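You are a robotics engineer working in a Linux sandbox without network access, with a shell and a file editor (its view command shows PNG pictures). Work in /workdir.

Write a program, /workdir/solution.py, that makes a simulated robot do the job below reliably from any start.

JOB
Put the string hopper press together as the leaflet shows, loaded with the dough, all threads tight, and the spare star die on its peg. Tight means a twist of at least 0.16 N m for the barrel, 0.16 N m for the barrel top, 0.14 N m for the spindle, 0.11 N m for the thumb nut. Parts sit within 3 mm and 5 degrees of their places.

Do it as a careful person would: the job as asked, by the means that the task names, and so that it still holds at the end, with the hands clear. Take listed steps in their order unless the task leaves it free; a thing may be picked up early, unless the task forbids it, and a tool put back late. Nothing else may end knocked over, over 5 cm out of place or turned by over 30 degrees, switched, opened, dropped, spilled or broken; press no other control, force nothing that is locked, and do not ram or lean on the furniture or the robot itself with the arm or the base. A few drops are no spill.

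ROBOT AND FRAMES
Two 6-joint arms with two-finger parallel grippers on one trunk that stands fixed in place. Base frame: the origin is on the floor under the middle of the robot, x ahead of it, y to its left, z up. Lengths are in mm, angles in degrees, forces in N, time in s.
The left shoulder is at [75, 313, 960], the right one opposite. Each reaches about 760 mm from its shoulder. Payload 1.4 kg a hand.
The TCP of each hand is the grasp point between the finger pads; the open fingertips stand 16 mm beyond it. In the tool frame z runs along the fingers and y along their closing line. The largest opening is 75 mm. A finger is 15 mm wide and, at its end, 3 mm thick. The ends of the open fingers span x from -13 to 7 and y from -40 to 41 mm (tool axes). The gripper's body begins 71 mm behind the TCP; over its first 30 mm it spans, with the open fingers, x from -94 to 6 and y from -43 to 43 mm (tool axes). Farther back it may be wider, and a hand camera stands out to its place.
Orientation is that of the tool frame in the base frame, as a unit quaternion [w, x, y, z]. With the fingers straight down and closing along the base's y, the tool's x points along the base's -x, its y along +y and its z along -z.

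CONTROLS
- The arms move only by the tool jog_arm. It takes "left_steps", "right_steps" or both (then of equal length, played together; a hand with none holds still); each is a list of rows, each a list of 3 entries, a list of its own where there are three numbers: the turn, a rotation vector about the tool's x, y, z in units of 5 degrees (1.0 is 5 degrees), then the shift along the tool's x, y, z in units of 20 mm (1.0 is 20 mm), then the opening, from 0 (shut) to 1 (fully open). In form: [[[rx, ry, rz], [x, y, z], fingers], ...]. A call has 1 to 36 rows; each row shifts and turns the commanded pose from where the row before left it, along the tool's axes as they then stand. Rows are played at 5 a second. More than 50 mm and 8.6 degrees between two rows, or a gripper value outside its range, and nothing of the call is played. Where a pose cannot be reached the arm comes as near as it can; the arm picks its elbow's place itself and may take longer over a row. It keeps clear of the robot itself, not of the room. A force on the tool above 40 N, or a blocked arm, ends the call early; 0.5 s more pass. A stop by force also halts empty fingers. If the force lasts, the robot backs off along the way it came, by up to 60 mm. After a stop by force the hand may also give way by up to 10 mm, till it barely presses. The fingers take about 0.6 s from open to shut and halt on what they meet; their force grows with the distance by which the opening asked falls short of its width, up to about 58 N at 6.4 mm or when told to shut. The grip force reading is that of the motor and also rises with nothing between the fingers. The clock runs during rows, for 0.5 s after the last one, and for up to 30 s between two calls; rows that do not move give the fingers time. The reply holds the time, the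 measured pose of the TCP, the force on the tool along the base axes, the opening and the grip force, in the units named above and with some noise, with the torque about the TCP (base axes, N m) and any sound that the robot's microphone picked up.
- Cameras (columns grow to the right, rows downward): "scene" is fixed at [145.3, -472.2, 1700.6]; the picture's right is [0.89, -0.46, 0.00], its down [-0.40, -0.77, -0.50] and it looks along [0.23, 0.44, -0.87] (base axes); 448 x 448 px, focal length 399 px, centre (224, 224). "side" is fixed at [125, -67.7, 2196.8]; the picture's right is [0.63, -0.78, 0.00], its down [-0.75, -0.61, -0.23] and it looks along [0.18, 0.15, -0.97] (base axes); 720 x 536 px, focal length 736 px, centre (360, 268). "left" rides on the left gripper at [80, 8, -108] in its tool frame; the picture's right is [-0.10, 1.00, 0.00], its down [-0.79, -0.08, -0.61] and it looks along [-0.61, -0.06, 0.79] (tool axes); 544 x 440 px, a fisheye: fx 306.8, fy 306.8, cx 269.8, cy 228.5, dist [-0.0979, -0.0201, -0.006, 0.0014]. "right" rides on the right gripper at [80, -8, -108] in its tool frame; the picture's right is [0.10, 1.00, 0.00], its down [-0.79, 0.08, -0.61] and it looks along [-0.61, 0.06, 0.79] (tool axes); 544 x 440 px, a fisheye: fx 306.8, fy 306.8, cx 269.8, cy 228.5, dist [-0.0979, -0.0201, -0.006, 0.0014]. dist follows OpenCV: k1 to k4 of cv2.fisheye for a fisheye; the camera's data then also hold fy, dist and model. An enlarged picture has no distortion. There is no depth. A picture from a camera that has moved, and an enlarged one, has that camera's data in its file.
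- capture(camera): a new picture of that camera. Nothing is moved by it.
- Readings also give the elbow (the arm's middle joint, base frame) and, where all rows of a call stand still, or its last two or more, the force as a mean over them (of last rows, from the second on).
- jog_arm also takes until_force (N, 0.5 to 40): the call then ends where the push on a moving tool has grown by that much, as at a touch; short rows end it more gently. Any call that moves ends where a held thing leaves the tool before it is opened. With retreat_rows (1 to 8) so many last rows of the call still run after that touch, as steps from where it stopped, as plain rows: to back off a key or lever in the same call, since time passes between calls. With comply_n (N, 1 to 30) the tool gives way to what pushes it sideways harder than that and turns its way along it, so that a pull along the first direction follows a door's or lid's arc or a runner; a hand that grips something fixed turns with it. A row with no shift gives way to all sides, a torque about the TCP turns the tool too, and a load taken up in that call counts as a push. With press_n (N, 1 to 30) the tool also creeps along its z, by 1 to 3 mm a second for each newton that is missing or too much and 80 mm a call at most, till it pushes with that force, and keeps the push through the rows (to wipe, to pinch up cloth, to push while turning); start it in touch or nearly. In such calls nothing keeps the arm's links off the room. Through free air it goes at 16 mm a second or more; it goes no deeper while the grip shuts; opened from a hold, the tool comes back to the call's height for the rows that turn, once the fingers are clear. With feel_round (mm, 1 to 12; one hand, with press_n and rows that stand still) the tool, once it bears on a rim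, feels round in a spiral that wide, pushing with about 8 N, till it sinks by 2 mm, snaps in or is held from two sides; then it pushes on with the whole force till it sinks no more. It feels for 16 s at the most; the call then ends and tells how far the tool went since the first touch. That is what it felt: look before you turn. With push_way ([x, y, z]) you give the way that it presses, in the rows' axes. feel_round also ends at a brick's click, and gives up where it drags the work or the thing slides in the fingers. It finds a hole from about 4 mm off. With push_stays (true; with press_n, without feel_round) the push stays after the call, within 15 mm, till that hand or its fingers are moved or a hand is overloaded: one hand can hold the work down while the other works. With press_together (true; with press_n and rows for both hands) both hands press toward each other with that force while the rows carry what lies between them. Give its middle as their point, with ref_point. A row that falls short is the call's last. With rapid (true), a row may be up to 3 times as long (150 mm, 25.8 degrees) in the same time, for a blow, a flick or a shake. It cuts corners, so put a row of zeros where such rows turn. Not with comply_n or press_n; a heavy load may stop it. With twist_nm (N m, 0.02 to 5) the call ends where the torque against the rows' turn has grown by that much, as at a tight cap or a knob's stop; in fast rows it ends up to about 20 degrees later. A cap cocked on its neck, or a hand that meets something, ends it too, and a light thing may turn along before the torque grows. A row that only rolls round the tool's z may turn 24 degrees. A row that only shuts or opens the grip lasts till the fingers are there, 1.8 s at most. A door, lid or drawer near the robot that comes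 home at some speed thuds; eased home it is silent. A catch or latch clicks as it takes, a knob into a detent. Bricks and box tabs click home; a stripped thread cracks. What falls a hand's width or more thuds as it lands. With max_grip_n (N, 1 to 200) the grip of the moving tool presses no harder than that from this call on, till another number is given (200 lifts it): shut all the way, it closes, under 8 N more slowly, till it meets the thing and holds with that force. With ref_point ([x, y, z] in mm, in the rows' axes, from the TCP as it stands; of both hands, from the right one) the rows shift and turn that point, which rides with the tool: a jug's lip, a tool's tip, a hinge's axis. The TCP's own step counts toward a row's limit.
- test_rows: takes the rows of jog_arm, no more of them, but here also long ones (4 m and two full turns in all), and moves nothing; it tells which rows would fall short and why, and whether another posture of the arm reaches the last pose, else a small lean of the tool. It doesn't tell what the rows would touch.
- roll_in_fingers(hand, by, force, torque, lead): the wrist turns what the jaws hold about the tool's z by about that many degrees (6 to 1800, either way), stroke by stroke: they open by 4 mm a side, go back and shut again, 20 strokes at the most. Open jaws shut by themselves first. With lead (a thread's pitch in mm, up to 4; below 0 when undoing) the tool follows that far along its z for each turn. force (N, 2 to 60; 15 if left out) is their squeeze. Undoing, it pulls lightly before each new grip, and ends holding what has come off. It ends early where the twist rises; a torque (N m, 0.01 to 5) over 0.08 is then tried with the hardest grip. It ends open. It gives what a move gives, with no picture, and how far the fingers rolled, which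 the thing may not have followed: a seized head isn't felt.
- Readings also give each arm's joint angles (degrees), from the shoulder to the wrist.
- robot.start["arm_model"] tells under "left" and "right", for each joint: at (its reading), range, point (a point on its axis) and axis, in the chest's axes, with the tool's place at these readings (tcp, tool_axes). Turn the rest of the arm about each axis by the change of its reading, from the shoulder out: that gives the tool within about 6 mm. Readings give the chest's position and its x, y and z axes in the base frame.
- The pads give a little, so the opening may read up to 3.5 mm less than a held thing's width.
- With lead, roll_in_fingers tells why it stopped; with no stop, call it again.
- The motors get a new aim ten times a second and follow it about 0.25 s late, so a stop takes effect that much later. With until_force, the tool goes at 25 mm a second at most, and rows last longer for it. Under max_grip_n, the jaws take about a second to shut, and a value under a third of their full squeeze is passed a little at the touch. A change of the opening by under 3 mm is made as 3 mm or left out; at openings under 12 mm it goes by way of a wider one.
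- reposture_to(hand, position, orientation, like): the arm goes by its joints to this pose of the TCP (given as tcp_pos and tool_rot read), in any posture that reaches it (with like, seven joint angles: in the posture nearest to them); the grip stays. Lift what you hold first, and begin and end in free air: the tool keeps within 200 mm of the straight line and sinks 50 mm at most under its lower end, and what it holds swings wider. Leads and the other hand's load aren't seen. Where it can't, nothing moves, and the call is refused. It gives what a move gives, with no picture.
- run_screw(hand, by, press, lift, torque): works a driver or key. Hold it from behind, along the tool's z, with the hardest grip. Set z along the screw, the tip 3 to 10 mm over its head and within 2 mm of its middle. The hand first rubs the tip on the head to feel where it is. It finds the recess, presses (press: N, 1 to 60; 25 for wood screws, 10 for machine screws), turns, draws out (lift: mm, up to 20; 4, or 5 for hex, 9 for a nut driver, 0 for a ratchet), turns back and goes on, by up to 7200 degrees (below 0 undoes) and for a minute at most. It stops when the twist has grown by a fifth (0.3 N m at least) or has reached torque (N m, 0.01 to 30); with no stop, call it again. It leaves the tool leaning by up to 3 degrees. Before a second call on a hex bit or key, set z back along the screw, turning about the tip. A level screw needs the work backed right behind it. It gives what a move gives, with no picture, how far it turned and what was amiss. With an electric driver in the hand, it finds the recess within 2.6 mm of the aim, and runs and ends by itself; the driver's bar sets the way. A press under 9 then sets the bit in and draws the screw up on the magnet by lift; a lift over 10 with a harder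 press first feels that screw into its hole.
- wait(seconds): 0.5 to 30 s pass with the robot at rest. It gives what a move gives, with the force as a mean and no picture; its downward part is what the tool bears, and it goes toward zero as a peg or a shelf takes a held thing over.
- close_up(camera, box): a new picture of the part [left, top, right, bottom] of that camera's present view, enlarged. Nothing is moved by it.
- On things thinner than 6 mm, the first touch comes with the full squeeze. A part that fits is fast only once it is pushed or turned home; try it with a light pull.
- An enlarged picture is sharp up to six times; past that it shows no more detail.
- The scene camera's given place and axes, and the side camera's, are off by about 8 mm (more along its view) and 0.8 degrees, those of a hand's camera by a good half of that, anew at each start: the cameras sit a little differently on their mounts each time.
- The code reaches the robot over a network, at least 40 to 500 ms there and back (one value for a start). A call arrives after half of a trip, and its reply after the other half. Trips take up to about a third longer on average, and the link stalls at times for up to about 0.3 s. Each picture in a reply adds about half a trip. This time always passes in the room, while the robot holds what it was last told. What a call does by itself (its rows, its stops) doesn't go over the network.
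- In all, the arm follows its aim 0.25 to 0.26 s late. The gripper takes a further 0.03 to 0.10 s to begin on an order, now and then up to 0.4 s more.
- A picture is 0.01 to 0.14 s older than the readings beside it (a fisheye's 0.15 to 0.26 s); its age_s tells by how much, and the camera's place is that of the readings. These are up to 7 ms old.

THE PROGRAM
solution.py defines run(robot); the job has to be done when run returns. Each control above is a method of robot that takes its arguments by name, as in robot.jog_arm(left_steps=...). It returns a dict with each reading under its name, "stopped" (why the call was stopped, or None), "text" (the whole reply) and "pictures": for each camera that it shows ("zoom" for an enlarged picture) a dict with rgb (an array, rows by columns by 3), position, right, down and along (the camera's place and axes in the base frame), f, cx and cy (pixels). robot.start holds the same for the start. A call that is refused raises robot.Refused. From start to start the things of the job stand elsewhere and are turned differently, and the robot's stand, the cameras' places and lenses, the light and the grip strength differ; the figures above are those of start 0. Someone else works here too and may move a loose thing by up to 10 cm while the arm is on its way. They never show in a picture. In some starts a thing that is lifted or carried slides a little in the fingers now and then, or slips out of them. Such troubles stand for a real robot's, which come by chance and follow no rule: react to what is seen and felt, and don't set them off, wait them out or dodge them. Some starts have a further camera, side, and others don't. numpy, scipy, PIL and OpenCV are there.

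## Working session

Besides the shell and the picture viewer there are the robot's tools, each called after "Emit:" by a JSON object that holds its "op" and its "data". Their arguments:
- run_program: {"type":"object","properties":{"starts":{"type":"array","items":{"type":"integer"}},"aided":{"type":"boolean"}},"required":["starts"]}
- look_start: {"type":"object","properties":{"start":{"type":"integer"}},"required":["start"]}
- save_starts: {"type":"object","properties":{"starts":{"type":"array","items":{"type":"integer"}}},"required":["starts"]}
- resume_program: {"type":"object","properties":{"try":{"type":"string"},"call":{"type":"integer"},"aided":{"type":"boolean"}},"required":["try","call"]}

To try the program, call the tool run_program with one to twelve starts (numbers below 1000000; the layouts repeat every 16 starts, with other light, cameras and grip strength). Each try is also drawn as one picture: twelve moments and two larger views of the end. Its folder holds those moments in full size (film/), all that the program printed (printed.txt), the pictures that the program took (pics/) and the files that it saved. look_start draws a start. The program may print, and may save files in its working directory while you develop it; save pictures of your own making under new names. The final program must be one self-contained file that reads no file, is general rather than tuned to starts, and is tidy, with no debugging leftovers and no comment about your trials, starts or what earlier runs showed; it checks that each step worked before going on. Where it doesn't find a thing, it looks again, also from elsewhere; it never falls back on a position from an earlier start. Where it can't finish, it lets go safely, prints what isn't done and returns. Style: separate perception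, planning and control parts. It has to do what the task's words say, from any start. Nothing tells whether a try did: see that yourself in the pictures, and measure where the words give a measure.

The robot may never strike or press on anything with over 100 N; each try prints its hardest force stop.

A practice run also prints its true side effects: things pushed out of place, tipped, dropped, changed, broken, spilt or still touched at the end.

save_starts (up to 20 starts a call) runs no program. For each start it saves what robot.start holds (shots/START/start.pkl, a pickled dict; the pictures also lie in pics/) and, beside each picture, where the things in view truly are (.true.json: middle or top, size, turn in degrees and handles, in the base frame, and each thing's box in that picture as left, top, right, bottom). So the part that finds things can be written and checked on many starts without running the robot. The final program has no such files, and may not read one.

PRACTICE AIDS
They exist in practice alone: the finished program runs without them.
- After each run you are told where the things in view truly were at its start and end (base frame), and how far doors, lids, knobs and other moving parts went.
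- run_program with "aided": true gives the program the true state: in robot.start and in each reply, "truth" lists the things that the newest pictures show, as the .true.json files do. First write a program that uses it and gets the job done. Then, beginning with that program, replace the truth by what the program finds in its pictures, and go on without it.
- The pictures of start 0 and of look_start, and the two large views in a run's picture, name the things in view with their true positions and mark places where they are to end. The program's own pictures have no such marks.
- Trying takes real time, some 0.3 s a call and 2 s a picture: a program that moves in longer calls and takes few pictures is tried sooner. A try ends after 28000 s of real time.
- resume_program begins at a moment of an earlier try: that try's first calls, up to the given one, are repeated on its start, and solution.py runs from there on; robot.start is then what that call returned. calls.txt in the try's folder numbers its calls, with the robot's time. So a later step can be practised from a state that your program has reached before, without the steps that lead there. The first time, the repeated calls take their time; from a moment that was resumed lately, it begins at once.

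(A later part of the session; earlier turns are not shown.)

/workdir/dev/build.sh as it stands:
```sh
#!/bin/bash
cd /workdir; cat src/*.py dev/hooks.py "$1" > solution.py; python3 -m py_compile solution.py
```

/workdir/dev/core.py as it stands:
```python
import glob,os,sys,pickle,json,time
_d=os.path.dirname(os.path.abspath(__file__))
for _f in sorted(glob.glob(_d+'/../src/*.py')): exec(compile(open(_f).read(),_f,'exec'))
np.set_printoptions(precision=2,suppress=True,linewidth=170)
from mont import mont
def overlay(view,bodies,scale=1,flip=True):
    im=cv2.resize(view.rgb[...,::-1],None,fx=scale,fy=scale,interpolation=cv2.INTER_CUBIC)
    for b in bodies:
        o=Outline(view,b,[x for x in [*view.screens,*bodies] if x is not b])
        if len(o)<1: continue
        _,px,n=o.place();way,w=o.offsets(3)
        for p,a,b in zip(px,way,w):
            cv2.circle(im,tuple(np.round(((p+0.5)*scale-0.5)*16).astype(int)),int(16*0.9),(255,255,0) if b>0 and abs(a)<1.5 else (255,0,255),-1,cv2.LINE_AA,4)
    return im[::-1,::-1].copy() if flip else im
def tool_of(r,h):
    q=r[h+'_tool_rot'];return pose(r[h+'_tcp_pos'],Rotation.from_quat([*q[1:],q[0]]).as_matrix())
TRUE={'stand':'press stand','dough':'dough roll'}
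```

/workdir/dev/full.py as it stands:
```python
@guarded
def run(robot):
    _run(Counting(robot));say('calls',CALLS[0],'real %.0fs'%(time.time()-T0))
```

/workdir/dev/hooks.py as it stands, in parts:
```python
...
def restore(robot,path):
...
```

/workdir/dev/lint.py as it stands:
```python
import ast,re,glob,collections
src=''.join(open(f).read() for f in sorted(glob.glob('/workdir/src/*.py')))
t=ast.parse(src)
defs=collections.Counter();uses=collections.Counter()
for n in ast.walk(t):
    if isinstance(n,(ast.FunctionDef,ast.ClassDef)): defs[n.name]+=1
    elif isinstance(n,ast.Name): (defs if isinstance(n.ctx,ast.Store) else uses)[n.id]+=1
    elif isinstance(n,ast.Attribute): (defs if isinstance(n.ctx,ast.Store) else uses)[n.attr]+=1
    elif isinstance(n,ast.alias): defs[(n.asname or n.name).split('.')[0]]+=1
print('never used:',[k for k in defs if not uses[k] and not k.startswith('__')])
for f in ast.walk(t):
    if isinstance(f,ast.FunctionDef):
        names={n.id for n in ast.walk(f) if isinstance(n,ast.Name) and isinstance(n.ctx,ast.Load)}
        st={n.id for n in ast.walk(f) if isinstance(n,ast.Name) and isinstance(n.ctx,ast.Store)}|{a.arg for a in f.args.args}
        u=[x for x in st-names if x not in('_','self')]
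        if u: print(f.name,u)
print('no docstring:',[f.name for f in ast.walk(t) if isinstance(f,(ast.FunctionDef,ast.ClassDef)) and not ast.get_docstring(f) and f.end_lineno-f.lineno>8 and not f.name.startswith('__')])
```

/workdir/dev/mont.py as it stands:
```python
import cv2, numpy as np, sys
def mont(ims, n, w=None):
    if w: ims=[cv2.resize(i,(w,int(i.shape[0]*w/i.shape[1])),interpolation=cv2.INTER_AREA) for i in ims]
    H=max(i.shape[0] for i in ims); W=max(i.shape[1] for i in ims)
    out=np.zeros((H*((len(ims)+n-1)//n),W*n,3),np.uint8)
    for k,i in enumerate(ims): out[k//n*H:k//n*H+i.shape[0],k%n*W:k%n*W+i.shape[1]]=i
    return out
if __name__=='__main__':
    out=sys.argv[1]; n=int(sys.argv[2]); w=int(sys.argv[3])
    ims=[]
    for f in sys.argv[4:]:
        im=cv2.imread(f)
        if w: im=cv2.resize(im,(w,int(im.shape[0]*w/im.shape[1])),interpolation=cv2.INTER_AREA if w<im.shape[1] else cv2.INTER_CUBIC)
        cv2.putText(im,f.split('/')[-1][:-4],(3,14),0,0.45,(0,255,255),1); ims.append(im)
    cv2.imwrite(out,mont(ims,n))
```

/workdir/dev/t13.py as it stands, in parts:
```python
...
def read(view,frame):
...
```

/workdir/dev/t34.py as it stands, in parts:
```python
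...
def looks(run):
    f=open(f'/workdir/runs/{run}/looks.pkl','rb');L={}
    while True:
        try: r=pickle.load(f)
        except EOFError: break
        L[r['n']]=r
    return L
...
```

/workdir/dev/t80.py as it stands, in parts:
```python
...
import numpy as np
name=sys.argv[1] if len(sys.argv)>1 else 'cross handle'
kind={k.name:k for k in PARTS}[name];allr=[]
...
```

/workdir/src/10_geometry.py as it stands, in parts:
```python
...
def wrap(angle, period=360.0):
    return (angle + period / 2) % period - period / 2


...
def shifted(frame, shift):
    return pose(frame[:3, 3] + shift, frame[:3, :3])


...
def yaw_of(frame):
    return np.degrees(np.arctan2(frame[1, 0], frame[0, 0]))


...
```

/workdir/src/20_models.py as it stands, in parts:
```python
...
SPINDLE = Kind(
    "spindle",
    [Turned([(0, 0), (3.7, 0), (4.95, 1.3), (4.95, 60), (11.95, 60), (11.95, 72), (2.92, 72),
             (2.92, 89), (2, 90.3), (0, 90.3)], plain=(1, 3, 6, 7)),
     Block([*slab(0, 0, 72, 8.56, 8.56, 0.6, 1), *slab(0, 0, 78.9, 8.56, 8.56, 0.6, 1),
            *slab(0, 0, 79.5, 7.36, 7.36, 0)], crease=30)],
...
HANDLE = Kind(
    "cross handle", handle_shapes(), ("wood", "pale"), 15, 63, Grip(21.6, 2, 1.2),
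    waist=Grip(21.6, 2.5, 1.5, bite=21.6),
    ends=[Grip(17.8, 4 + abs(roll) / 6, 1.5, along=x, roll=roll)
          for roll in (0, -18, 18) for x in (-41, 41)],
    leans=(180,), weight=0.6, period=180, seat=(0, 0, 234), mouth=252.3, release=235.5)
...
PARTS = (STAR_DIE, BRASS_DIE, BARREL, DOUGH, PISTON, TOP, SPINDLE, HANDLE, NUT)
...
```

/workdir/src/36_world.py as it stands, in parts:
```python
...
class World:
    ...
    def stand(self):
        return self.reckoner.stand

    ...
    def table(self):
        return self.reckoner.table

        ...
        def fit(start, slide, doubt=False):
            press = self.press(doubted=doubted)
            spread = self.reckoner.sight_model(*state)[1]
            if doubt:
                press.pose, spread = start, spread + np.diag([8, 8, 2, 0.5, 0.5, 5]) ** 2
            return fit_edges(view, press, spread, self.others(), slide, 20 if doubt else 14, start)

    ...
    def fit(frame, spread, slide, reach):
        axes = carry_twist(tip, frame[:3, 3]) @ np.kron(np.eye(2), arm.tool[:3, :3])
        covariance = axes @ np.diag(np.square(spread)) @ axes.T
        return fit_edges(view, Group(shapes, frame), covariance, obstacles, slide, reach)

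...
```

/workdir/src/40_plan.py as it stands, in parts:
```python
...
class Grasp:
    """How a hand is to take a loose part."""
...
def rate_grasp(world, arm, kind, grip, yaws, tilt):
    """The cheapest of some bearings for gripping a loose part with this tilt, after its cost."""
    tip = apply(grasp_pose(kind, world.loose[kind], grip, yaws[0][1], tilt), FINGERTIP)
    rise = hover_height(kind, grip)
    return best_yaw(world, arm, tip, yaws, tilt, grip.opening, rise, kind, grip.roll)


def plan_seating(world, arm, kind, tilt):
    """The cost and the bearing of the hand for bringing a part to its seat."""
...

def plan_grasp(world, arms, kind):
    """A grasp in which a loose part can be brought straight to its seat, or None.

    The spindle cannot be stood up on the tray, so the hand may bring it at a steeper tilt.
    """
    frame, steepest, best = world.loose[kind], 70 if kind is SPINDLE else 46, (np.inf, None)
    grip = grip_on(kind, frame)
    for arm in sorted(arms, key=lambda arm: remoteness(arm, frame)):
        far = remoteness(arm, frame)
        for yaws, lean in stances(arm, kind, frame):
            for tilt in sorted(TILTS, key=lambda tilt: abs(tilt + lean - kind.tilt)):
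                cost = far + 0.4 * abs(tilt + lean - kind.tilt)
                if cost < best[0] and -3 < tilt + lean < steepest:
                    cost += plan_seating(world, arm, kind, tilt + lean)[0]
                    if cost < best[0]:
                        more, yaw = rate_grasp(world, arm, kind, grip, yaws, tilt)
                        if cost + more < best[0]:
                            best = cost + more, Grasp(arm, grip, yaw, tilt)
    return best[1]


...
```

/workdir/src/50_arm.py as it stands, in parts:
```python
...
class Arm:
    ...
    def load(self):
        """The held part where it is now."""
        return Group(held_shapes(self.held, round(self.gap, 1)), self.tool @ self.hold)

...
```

View /tmp/m.jpg

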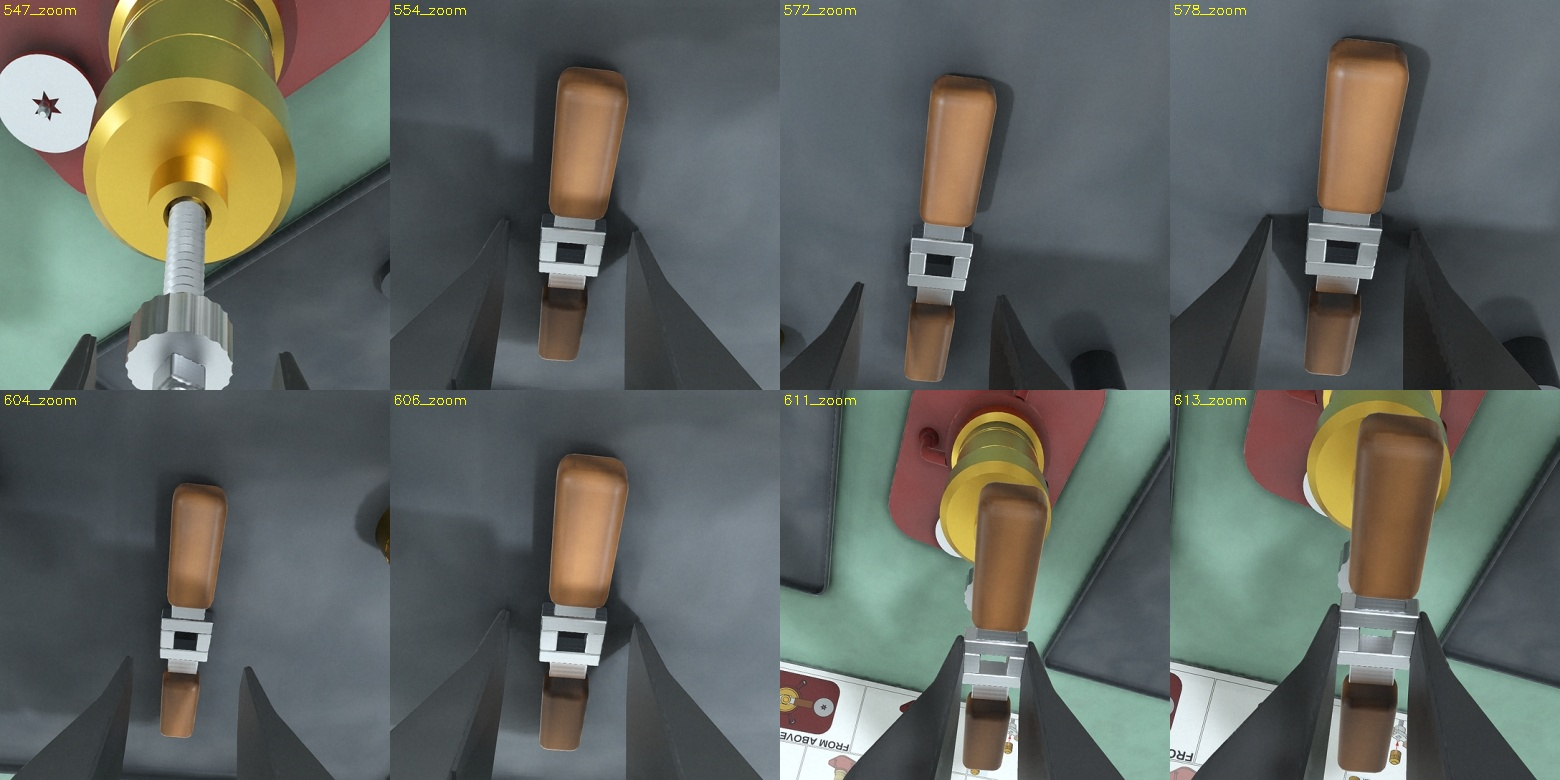

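```bash
cd /workdir; sed -n 1,22p dev/t53.py | cut -c1-200
```

```text
"""plans for parts that have been moved by up to 10 cm on their trays"""
import sys,os,glob,json,collections
os.makedirs('/tmp/t52',exist_ok=True);os.chdir('/tmp/t52')
src=''.join(open(f).read() for f in sorted(glob.glob('/workdir/src/*.py')))+open('/workdir/dev/hooks.py').read()
exec(src)
class R: start=None;Refused=KeyError
rng=np.random.default_rng(int(sys.argv[1]))
BEFORE={BARREL:'fit_die',DOUGH:'fit_barrel',PISTON:'fit_dough',TOP:'fit_piston',HANDLE:'fit_spindle',NUT:'fit_handle'}
S=collections.defaultdict(collections.Counter)
for run in sorted(glob.glob('/workdir/runs/092_*[69]')):
    trays=None
    for kind,name in [(HANDLE,'fit_spindle')]:
        cp=sorted(glob.glob(run+'/cp*_%s.pkl'%name))
        if not cp: continue
        job=restore(R(),cp[-1]);w=job.world
        if kind not in w.loose: continue
        first=restore(R(),sorted(glob.glob(run+'/cp*_prepare_.pkl'))[0]).world.loose
        mid=first[HANDLE][:2,3]+(0,-10) if TRAYS[kind]=='right' else (first[STAR_DIE][:2,3]+first[BRASS_DIE][:2,3])/2+(65,8)
        f0=w.loose[kind].copy();n=0
        while n<14:
            f=shifted(f0,heading(rng.uniform(0,360))*rng.uniform(50,100))
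            pts=np.vstack(Group(kind.shapes,f).hulls())
```

```bash
cd /workdir; cat > dev/t82.py <<'E'
import sys,os,glob
os.makedirs('/tmp/t52',exist_ok=True);os.chdir('/tmp/t52')
exec(''.join(open(f).read() for f in sorted(glob.glob('/workdir/src/*.py')))+open('/workdir/dev/hooks.py').read())
class R: start=None;Refused=KeyError
job=restore(R(),'/workdir/runs/092_start173/cp0489_fit_spindle.pkl');w=job.world;arm=job.arms['right']
print(w.stand[:3,3],yaw_of(w.stand),yaw_of(w.stand@w.fitted[SPINDLE]),w.loose[HANDLE][:3,3])
st=w.stand.copy()
for dx in (-10,-5,0,5,10):
    w.reckoner.stand=shifted(st,np.array([dx,0,0.]))
    g=plan_grasp(w,job.arms.values(),HANDLE)
    print(dx,g.arm.side,round(g.yaw),g.tilt,[(t,'%.0f'%c,y and round(y)) for t in (2,4,6,8,10,12,15,20,25) for c,y in [plan_seating(w,g.arm,HANDLE,t)]])
E
python3 dev/t82.py
```

```text
[346.85 -34.92 719.25] 176.11214159079915 14.500000137569792 [ 411.77 -268.47  720.38]
-10 right 88 10 [(2, 'inf', None), (4, 'inf', None), (6, 'inf', None), (8, '5', 15), (10, '5', 15), (12, '5', 15), (15, '5', 15), (20, '4', 15), (25, '4', 15)]
-5 right 88 10 [(2, 'inf', None), (4, 'inf', None), (6, 'inf', None), (8, 'inf', None), (10, '5', 15), (12, '5', 15), (15, '5', 15), (20, '4', 15), (25, '4', 15)]
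0 right 88 10 [(2, 'inf', None), (4, 'inf', None), (6, 'inf', None), (8, 'inf', None), (10, '5', 15), (12, '5', 15), (15, '4', 15), (20, '4', 15), (25, '4', 15)]
5 right 88 10 [(2, 'inf', None), (4, 'inf', None), (6, 'inf', None), (8, 'inf', None), (10, '6', 15), (12, '5', 15), (15, '4', 15), (20, '4', 15), (25, '4', 15)]
10 right 88 10 [(2, 'inf', None), (4, 'inf', None), (6, 'inf', None), (8, 'inf', None), (10, '6', 15), (12, '5', 15), (15, '4', 15), (20, '4', 15), (25, '4', 15)]
```

```bash
cd /workdir; python3 - <<'E'
import sys
sys.path.insert(0,'/workdir/dev'); from ed import *
sub('src/40_plan.py','''                    cost += plan_seating(world, arm, kind, tilt + lean)[0]
                    if cost < best[0]:
                        more, yaw = rate_grasp(world, arm, kind, grip, yaws, tilt)
                        if cost + more < best[0]:
                            best = cost + more, Grasp(arm, grip, yaw, tilt)
    return best[1]
''','''                    cost += rate_seating(world, arm, kind, tilt + lean)
                    if cost < best[0]:
                        more, yaw = rate_grasp(world, arm, kind, grip, yaws, tilt)
                        if cost + more < best[0]:
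                            best = cost + more, Grasp(arm, grip, yaw, tilt)
    return best[1]
''')
sub('src/40_plan.py','''def plan_grasp(world, arms, kind):
''','''def rate_seating(world, arm, kind, tilt):
    """The cost of seating a part, which is higher if a slightly crooked grasp would prevent it."""
    cost = plan_seating(world, arm, kind, tilt)[0]
    return cost + 8 * (cost < np.inf and plan_seating(world, arm, kind, tilt - 4)[1] is None)


def plan_grasp(world, arms, kind):
''')
E
cat > dev/t83.py <<'E'
import sys,os,glob
os.makedirs('/tmp/t52',exist_ok=True);os.chdir('/tmp/t52')
exec(''.join(open(f).read() for f in sorted(glob.glob('/workdir/src/*.py')))+open('/workdir/dev/hooks.py').read())
class R: start=None;Refused=KeyError
new=rate_seating
for run in sorted(glob.glob('/workdir/runs/101_*')+glob.glob('/workdir/runs/092_*'))[int(sys.argv[1])::2]:
    out=[]
    for cp in sorted(glob.glob(run+'/cp*_fit_*.pkl')+glob.glob(run+'/cp*_draw_*.pkl')):
        job=restore(R(),cp);w=job.world;todo=[k for k in PARTS if k not in w.fitted]
        if not todo or todo[0] not in w.loose: continue
        k=todo[0];gs=[]
        for rate_seating in (lambda *a:plan_seating(*a)[0],new):
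            g=plan_grasp(w,job.arms.values(),k);gs.append(g and (g.arm.side[0],g.tilt))
        if gs[0]!=gs[1]: out.append('%s %s>%s'%(k.name.split()[-1],*[g and '%s%d'%g for g in gs]))
    print(run[-12:],*out,sep='; ',flush=True)
E
(timeout 550 python3 dev/t83.py 0 > /tmp/a0 2>&1 & timeout 550 python3 dev/t83.py 1 > /tmp/a1 2>&1; wait); cat /tmp/a0 /tmp/a1
```

```text
092_start172
092_start174
092_start176
092_start178
092_start180
092_start182
101_start196
101_start198
101_start200
101_start202; handle r10>r15
101_start211
101_start219
092_start173; handle r10>r15
092_start175
092_start177; handle r10>r15
092_start179
092_start181; handle r15>r20
092_start183
101_start197; handle r15>r20
101_start199
101_start201
101_start203
101_start216
101_start227
```

```bash
cd /workdir; ls runs/104_start231/pics | grep png | awk -F_ '$1>85 && $1<260' | tr '\n' ' '
```

```text
086_zoom.png 090_zoom.png 109_zoom.png 113_zoom.png 118_zoom.png 124_zoom.png 137_zoom.png 148_zoom.png 156_zoom.png 163_zoom.png 170_zoom.png 172_zoom.png 184_zoom.png 186_zoom.png 194_zoom.png 196_zoom.png 209_zoom.png 218_zoom.png 221_zoom.png 223_zoom.png 233_zoom.png 235_zoom.png 250_zoom.png 256_zoom.png 
```

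```bash
cd /workdir; python3 - <<'E'
import cv2,numpy as np,glob
fs=[f for f in sorted(glob.glob('runs/104_start231/pics/*zoom.png')) if 108<int(f.split('/')[-1][:3].strip('_'))<260 and len(f.split('/')[-1])==12]
fs=fs[:24:2]
ims=[cv2.putText(cv2.resize(cv2.imread(f)[::-1,::-1],(390,390)),f[-12:-9],(5,20),0,.6,(0,255,255),2) for f in fs]
while len(ims)%4: ims.append(ims[0]*0)
cv2.imwrite('/tmp/m.jpg',np.vstack([np.hstack(ims[i:i+4]) for i in range(0,len(ims),4)]))
E
```

```text
(no output)
```

View /tmp/m.jpg

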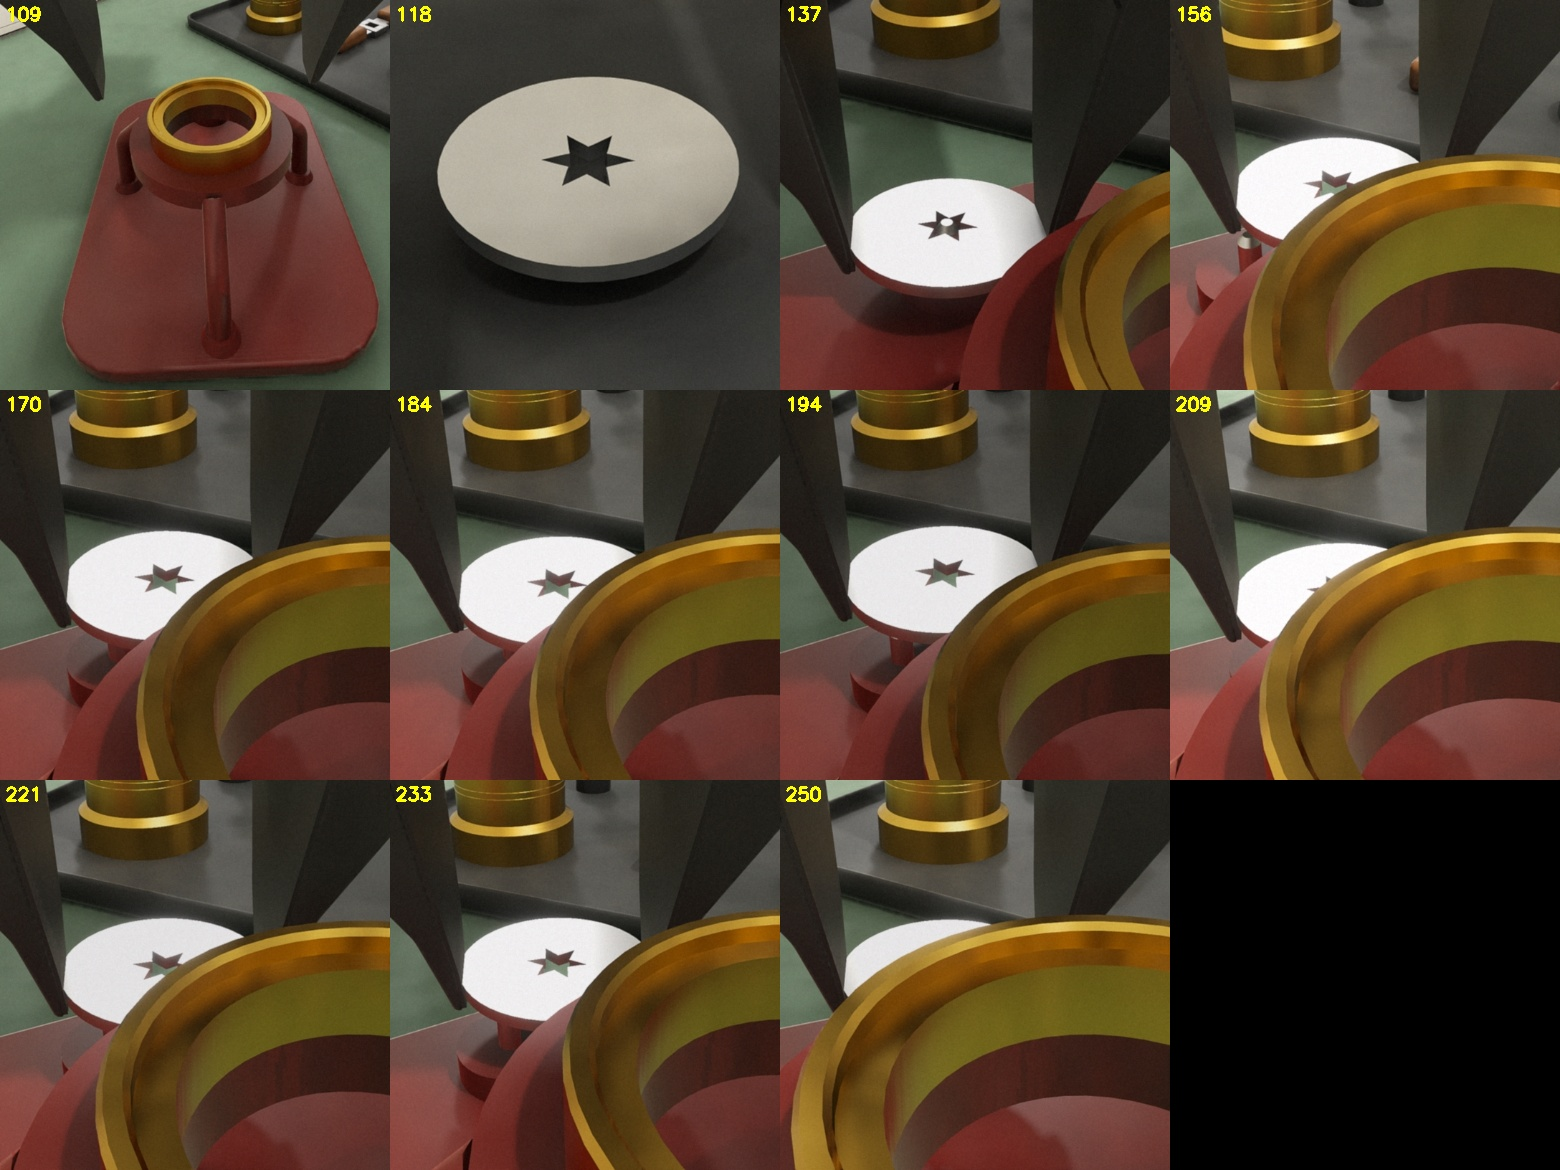

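```bash
cd /workdir; sed -n 7,156p src/36_world.py; sed -n 1,103p src/34_reckon.py | grep -n "def " ; python3 - <<'E'
import json,glob
for f in sorted(glob.glob('runs/104_start231/pics/1[2-7]?_*.json')):
    j=json.load(open(f));print(f[-14:],j['position'],round(j['f']))
E
sed -n 120,160p runs/104_start231/calls.txt | tr '\n' ';'
```

```text
class World:
    """What is known of the table: the press so far, the loose parts, and the bare top."""

    CELL = 5.0

    def __init__(self, reckoner):
        self.reckoner = reckoner
        self.fitted = {}        # the parts in the press, with their poses in the stand's frame
        self.loose = {}         # the other parts, with their poses,
        self.trust = {}         # how sure these are,
        self.sightings = []     # all places where one seemed to be,
        self.refuted = []       # and those where it turned out not to be
        self.homes = {}         # where each part was first taken from
        self.tried = []         # the places and bearings at which a hand has tried the present part
        self.misses = 0         # how often the fingers have come down on it without getting it
        axes = [np.arange(low, high, self.CELL) for low, high in WORK_AREA]
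        self.cells = np.stack(np.meshgrid(*axes, indexing="ij"), -1)
        self.bare = np.zeros(self.cells.shape[:2], bool)

    @property
    def stand(self):
        return self.reckoner.stand

    @property
    def table(self):
        return self.reckoner.table

    def press(self, without=None, doubted=None):
        """The press as it stands. A doubted part hides what is behind it, but shows no edges."""
        return Group([*STAND.shapes, *(Group(kind.shapes, frame, blank=kind is doubted)
                                       for kind, frame in self.fitted.items()
                                       if kind is not without)], self.stand)

    def others(self, without=None):
        """The loose parts, and the holders from which parts have been taken."""
        parts = [waiting(kind, frame) for kind, frame in self.loose.items() if kind is not without]
        return parts + [Group(kind.holder, pose(place))
                        for kind, place in self.homes.items() if kind.holder]

    def obstacles(self, without=None):
        return [*([] if without is STAND else [self.press(without)]), *self.others(without)]

    def map_bare_table(self, view):
        points = np.c_[self.cells.reshape(-1, 2), np.full(self.bare.size, self.table)]
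        green = view.tint(points, "green") > 0.6
        steep = unit(view.eye - points)[:, 2] > 0.5
        self.bare |= (green & steep & view.shows(points)).reshape(self.bare.shape)

    def fix_hand(self, arm, view, doubted=None, slide=4.0, guess=None):
        """Finds the hand's pose against the press from a picture of it. Tells if that worked.

        If the press does not look as expected, it may have slid or turned on the table.
        """
        state = arm.side, arm.joints, arm.play
        guess, enough = (self.stand, 0.82) if guess is None else (guess, 0.9)

        def fit(start, slide, doubt=False):
            press = self.press(doubted=doubted)
            spread = self.reckoner.sight_model(*state)[1]
            if doubt:
                press.pose, spread = start, spread + np.diag([8, 8, 2, 0.5, 0.5, 5]) ** 2
            return fit_edges(view, press, spread, self.others(), slide, 20 if doubt else 14, start)

        seen = best = fit(self.stand, slide)
        for turn, slide in ((0, 4), (0, 20), (-12, 10), (12, 10), (-24, 10), (24, 10)):
            if best.support < enough:
                other = fit(nudged(guess, np.r_[0, 0, 0, UP * turn]), slide, doubt=True)
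                best = max(best, other, key=lambda fit: fit.support)
        if best.support > max(seen.support + 0.06, 0.7):
            self.reckoner.allow_for(*state, best.pose)
            seen = fit(best.pose, 0)
        if seen.support > 0.7:
            self.reckoner.take_in(*state, seen)
            arm.place_view(view)
        return seen.support > 0.7

    def grounding(self, view, kind, frame):
        """How surely a part stands on a tray or the table, and is not one of the leaflet's."""
        middle = np.r_[footing(kind, frame)[:2], self.table + TRAY_FLOOR]
        points = middle + circles(kind.radius + 8, kind.radius + 16)
        points = points[view.shows(points)
                        & ~Group([waiting(kind, frame), self.press()]).hides(points, view.eye)]
        return ramp(view.tint(points, "green", "dark").mean(), 0.2, 0.5) if len(points) > 7 else 1

    def sight(self, view, kind, upset):
        """All places in a picture at which a part may be."""
        return [Sighting(kind, righted(frame), score * self.grounding(view, kind, frame))
                for score, frame in search(view, kind, self.table, upset)]

    def fix_part(self, view, kind, slide=10.0):
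        """Finds a loose part's exact pose from a close picture. Tells if it is there."""
        expected = waiting(kind, self.loose[kind])
        rocking = 0.4 if expected.pose[2, 2] == 1 else 4
        turning = 5 if kind.period > 90 or has_fallen(expected.pose) else 0.01
        spread = (slide, slide, 0.6 * slide, rocking, rocking, turning)
        seen = fit_in_depth(view, expected, spread, self.obstacles(kind), slide, 0.85)
        if kind is HANDLE:      # It looks much the same when it lies upside down.
            overturned = waiting(kind, expected.pose @ pose(UP * kind.height, (180, 0, 0)))
            other = fit_in_depth(view, overturned, spread, self.obstacles(kind), slide, 0.85)
            seen = max(seen, other, key=lambda fit: fit.support + 0.04 * has_fallen(fit.pose))
        # From close by, polished steel shows the colours of its surroundings.
        coloured = ("steel" in kind.colours or slide < 5
                    or match_colour(view, kind, Group([], seen.pose), 2)[0] > 0.2)
        there = (seen.support > (0.55 if coloured else 0.8)
                 and (slide < 5 or self.grounding(view, kind, seen.pose) > 0.3))
        if there:
            self.restore(kind, righted(seen.pose))
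        return there

    def fix_height(self, view, kind):
        """Checks how far down its thread a part has come. Tells if it stands on the axis."""
        body = Group(kind.shapes, self.stand @ self.fitted[kind])
        seen = fit_edges(view, body, (0.3, 0.3, 3, 0.3, 0.3, 0.01), [self.press(kind)], reach=14)
        level = seen.pose[2, 3] - self.table
        if seen.support > 0.55 and abs(level - self.fitted[kind][2, 3]) > 0.8:
            self.fitted[kind][2, 3] = level - 0.3
        return seen.support > 0.55

    def find_in_seat(self, view, kind):
        """Where a part lies in its seat or on the press, or None; and whether it is seated."""
        seat = self.stand @ self.fitted[kind]
        if kind is DOUGH:
            return None, self.holds_dough(view)
        turning, press = 5 if kind is HANDLE else 0.01, [self.press(kind)]
        seen = fit_edges(view, Group(kind.shapes, seat), (1.5, 1.5, 3, 2, 2, turning), press, 0, 20)
        if not bears_out(view, kind, seen, 0.55, 0):
            levels = np.linspace(kind.seat[2], kind.mouth, 3) + self.table
            bodies = [Group(kind.shapes, pose((*seat[:2, 3], z), seat[:3, :3])) for z in levels]
            fits = [fit_edges(view, body, (10, 10, 2, 8, 8, turning), press, slide, 20)
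                    for body in bodies for slide in (8, 25)]
            fits = [fit for fit in fits if bears_out(view, kind, fit, 0.7, 0.3)
                    and fit.pose[2, 3] > levels[0] - 4]
            if not fits:
                return None, False
            seen = max(fits, key=lambda fit: fit.support)
        miss, sight = difference(seen.pose, seat), unit(seat[:3, 3] - view.eye)
        return seen.pose, (norm(np.cross(sight, miss[:3])) < 1.8 and abs(sight @ miss[:3]) < 4
                           and norm(miss[3:5]) < kind.rocking)

    def holds_dough(self, view):
        """Whether the dough's top shows deep in the barrel, with bare wall above it."""
        top, shares = DOUGH.seat[2] + DOUGH.height, []
        for radius, level in ((12, top), (22, top + 9)):
            points = apply(self.stand, circles(radius) + UP * level)
            points = points[view.shows(points) & ~self.press(DOUGH).hides(points, view.eye)]
            if len(points) < 4:
                return False
            shares.append(view.tint(points, "pale").mean())
        return shares[0] > 0.5 > shares[1]
23:    def __init__(self, chains):
33:    def table(self):
36:    def forward(self, side, joints, play):
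48:    def note_motion(self, side, degrees):
57:    def doubt_stand(self, shift, turn):
61:    def put_stand(self, frame):
65:    def sight_model(self, side, joints, play):
73:    def allow_for(self, side, joints, play, frame):
80:        def is_unlikely():
88:    def take_in(self, side, joints, play, seen):
/124_zoom.json [420.8, 41.0, 859.8] 681
/137_zoom.json [418.9, 37.5, 841.9] 892
/148_zoom.json [420.6, 38.5, 837.4] 862
/156_zoom.json [405.8, 29.4, 837.4] 895
/163_zoom.json [406.9, 32.6, 836.9] 899
/170_zoom.json [406.7, 32.2, 838.7] 902
/172_zoom.json [407.2, 32.5, 834.2] 884
120 228.6 s jog_arm;121 229.8 s jog_arm;122 231.1 s jog_arm;123 232.5 s jog_arm;124 233.6 s jog_arm;125 234.1 s close_up;126 235.9 s jog_arm;127 237.3 s jog_arm;128 238.6 s jog_arm;129 239.8 s jog_arm;130 241.1 s jog_arm;131 242.3 s jog_arm;132 242.8 s close_up;133 244.6 s jog_arm;134 245.9 s jog_arm;135 247.3 s jog_arm;136 248.7 s jog_arm;137 249.9 s jog_arm;138 250.3 s close_up;139 253.9 s jog_arm;140 254.4 s close_up;141 257.3 s jog_arm;142 258.6 s jog_arm;143 259.9 s jog_arm;144 261.3 s jog_arm;145 262.4 s jog_arm;146 263.8 s jog_arm;147 265.2 s jog_arm;148 266.6 s jog_arm;149 267.9 s jog_arm;150 269.1 s jog_arm;151 269.5 s close_up;152 273.2 s jog_arm;153 273.7 s close_up;154 276.6 s jog_arm;155 278.0 s jog_arm;156 279.3 s jog_arm;157 280.5 s jog_arm;158 281.8 s jog_arm;159 283.0 s jog_arm;160 283.4 s close_up;
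```

```bash
cd /workdir; cat > dev/t84.py <<'E'
import sys,pickle,glob
sys.path.insert(0,'/workdir/dev')
from core import *
for d in sorted(glob.glob('runs/101_*')+glob.glob('runs/092_*')):
    f=open(d+'/looks.pkl','rb');R={}
    while True:
        try: r=pickle.load(f)
        except Exception: break
        R[r['n']]=r
    last=None;out=[]
    for n,r in R.items():
        s=r['truth'].get('press stand')
        if not s or n<60: continue
        e=yaw_of(r['stand']);t=s['yaw']
        if last and abs(wrap(e-last[0]))>2.5 and len(r['fitted'])+(r['held'] is not None)>0: out.append('%d[%s %d %s] est%+.0f true%+.0f err%+.0f'%(n,(r['held'] or '').split(' ')[-1],len(r['fitted']),'z' if r['f']>320 else 'W',wrap(e-last[0]),wrap(t-last[1]),wrap(e-t)))
        last=e,t
    print(d[5:],*out,sep='; ')
E
python3 dev/t84.py; sed -n 57,103p src/34_reckon.py
```

```text
092_start172
092_start173
092_start174
092_start175
092_start176; 695[ 9 z] est-6 true+0 err-4
092_start177
092_start178; 866[ 9 z] est-13 true+0 err-13
092_start179; 489[piston 4 z] est-4 true+0 err-1; 495[ 5 z] est+3 true+0 err+2
092_start180
092_start181
092_start182
092_start183
101_start196
101_start197
101_start198
101_start199
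101_start200; 310[piston 4 z] est-9 true+0 err-6; 327[ 5 z] est+9 true+0 err+2
101_start201
101_start202
101_start203
101_start211
101_start216; 955[ 9 z] est-7 true+0 err-5
101_start219
101_start227
    def doubt_stand(self, shift, turn):
        """The stand may have slid by about this much."""
        self.covariance[STAND_SLOT, STAND_SLOT] += np.diag([shift, shift, 0, 0, 0, turn]) ** 2

    def put_stand(self, frame):
        self.stand = upright(*frame[:2, 3], self.table, yaw_of(frame))
        self.doubt_stand(30, 10)

    def sight_model(self, side, joints, play):
        """How the stand's apparent pose hangs on all errors, and that pose's covariance."""
        tool, _, _, rates = self.forward(side, joints, play)
        matrix = np.zeros((6, 78))
        matrix[:, self.slots[side]] = -carry_twist(tool[:3, 3], self.stand[:3, 3]) @ rates
        matrix[:, STAND_SLOT] = np.eye(6)
        return matrix, matrix @ self.covariance @ matrix.T

    def allow_for(self, side, joints, play, frame):
        """If the arm's errors cannot explain where the stand is seen, it must have moved.

        If that does not explain it either, the errors are known less well than was thought.
        """
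        miss, slot = difference(frame, self.stand), self.slots[side]

        def is_unlikely():
            return miss @ np.linalg.solve(self.sight_model(side, joints, play)[1], miss) > 25

        if is_unlikely():
            self.doubt_stand(2 + norm(miss[:2]), 0.5 + abs(miss[5]))
        if is_unlikely():
            self.covariance[slot, slot] += np.diag(0.1 * ERROR_SPREAD) ** 2

    def take_in(self, side, joints, play, seen):
        """Learns from a fit of the stand that was made with sight_model's covariance.

        The update is iterated, since the errors are too large to act linearly.
        """
        self.allow_for(side, joints, play, seen.pose)
        from_hand = inverse(self.forward(side, joints, play)[0]) @ seen.pose
        errors, stand, change = self.errors, self.stand, np.zeros(78)
        for _ in range(3):
            matrix, spread = self.sight_model(side, joints, play)
            gain = self.covariance @ matrix.T @ np.linalg.inv(spread)
            miss = difference(self.forward(side, joints, play)[0] @ from_hand, self.stand)
            change = gain @ (miss + matrix @ change)
            self.errors, self.stand = errors + change[:72], nudged(stand, change[STAND_SLOT])
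        self.covariance -= gain @ (spread - seen.covariance) @ gain.T
        self.covariance = (self.covariance + self.covariance.T) / 2
```

```bash
cd /workdir; cat > dev/t85.py <<'E'
import sys,pickle,glob
sys.path.insert(0,'/workdir/dev')
from core import *
o=[]
for d in sorted(glob.glob('runs/*/looks.pkl')):
    if int(d[5:8])<70: continue
    f=open(d,'rb');hit=None
    while True:
        try: r=pickle.load(f)
        except Exception: break
        if r['held']=='cross handle' and 'spindle' in r['fitted'] and 'spindle' in r['truth']: hit=r;break
    if hit: o.append('%s:%+.0f'%(d[5:-10].replace('_start','/'),wrap(yaw_of(hit['stand']@hit['fitted']['spindle'])-hit['truth']['spindle']['yaw'],90)))
print(*o)
E
python3 dev/t85.py; ls runs/101_start216/pics | grep png | awk -F_ '$1>505 && $1<545' | tr '\n' ' '; grep -n "self.dist\b" src/*.py | head -4
```

```text
070/100:+3 070/101:-1 070/102:+1 070/103:+3 070/104:+3 070/105:-0 070/106:+0 070/91:+2 070/96:+2 070/97:-2 070/98:+4 070/99:+2 081/113:+2 081/115:+0 081/118:+1 081/140:-1 081/141:+7 081/142:+3 081/143:+2 081/144:+2 081/145:-4 081/146:+1 081/147:-4 081/148:+2 083/151:+0 092/172:+0 092/173:+3 092/174:+2 092/176:+1 092/177:-5 092/178:+2 092/179:+4 092/180:+0 092/181:+2 092/182:-0 092/183:-2 093/175:-0 095/179:+4 101/196:+3 101/197:+0 101/198:+2 101/199:+1 101/200:+1 101/201:+1 101/202:-2 101/203:+3 101/211:-0 101/216:-5 101/219:+4 101/227:+1 102/201:+1 103/201:+1
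520_zoom.png 542_zoom.png src/30_fit.py:40:        self.dist = np.array(picture["dist"], float) if "dist" in picture else None
src/30_fit.py:49:        k1, k2, k3, k4 = self.dist
src/30_fit.py:59:        spread = np.tan(limited) if self.dist is None else self.bend(limited)
src/30_fit.py:65:        if self.dist is not None:
```

```bash
cd /workdir; python3 - <<'E'
import glob,re,collections,pickle
tot=0
for d in sorted(glob.glob('runs/101_*')+glob.glob('runs/092_*')+glob.glob('runs/081_*')):
    S=collections.defaultdict(list);Z={}
    f=open(d+'/looks.pkl','rb')
    while True:
        try: r=pickle.load(f)
        except Exception: break
        Z[r['n']]=(r['f']>320,r['held'],len(r['fitted']))
    for l in open(d+'/dev.log'):
        m=re.match(r'\[(\d+)\] fit fix_hand sup ([\d.]+)',l)
        if m: S[int(m[1])].append(float(m[2]))
    for n,s in S.items():
        tot+=1
        if len(s)>4 and Z[n][0] and max(s[3:7][:len(s)-4] or [0])>max(max(s[:3]),s[0]+.06,.7): print(d[5:],n,Z[n][1:],s)
print(tot)
E
```

```text
081_start113 73 (None, 0) [0.65, 0.64, 0.64, 0.94, 0.94]
081_start118 78 (None, 0) [0.46, 0.27, 0.38, 0.27, 0.96, 0.96]
081_start140 71 (None, 0) [0.68, 0.29, 0.74, 0.55, 0.95, 0.96]
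081_start142 73 (None, 0) [0.65, 0.34, 0.69, 0.59, 0.94, 0.94]
081_start147 347 ('piston', 4) [0.51, 0.76, 0.76, 0.77, 0.77, 0.77, 0.76, 0.76]
081_start147 834 ('cross handle', 7) [0.75, 0.81, 0.8, 0.85, 0.83]
081_start148 68 (None, 0) [0.3, 0.23, 0.58, 0.22, 0.94, 0.94]
092_start177 75 (None, 0) [0.63, 0.64, 0.63, 0.94, 0.94]
092_start178 866 (None, 9) [0.46, 0.51, 0.52, 0.91, 0.91]
092_start179 489 ('piston', 4) [0.43, 0.79, 0.79, 0.82, 0.81, 0.82, 0.81, 0.8]
092_start179 786 ('cross handle', 7) [0.65, 0.8, 0.8, 0.86, 0.8]
092_start182 70 (None, 0) [0.31, 0.3, 0.35, 0.51, 0.91, 0.9]
092_start182 597 ('cross handle', 7) [0.56, 0.77, 0.81, 0.82, 0.88, 0.89]
092_start183 69 (None, 0) [0.62, 0.34, 0.71, 0.55, 0.97, 0.97]
101_start198 70 (None, 0) [0.32, 0.25, 0.4, 0.27, 0.93, 0.97]
101_start199 73 (None, 0) [0.49, 0.47, 0.55, 0.53, 0.96, 0.96]
101_start200 83 (None, 0) [0.61, 0.54, 0.68, 0.54, 0.9, 0.9]
101_start200 310 ('piston', 4) [0.37, 0.81, 0.81, 0.81, 0.78, 0.83, 0.84]
101_start200 327 (None, 5) [0.76, 0.79, 0.79, 0.71, 0.85, 0.83]
101_start202 68 (None, 0) [0.76, 0.8, 0.8, 0.92, 0.92]
101_start216 82 (None, 0) [0.6, 0.65, 0.61, 0.54, 0.9, 0.91]
101_start219 567 ('cross handle', 7) [0.74, 0.76, 0.76, 0.74, 0.73, 0.81, 0.77, 0.72]
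2879
```

```bash
cd /workdir; python3 - <<'E'
import sys
sys.path.insert(0,'/workdir/dev'); from ed import *
sub('src/36_world.py','''                best = max(best, other, key=lambda fit: fit.support)
        if best.support > max(seen.support + 0.06, 0.7):''','''                if other.support > best.support + 0.007 * abs(turn):
                    best = other
        if best.support > max(seen.support + 0.06, 0.7):''')
sub('src/36_world.py','''        If the press does not look as expected, it may have slid or turned on the table.
''','''        If the press does not look as expected, it may have slid or turned on the table. Most of
        it is round, so a turn has to fit clearly better to be believed.
''')
E
python3 dev/lint.py; awk 'length>100' src/*.py; dev/build.sh dev/full.py
```

```text
never used: ['run', '_']
edges ['eye']
hides ['eye']
no docstring: ['stand_shapes']
```

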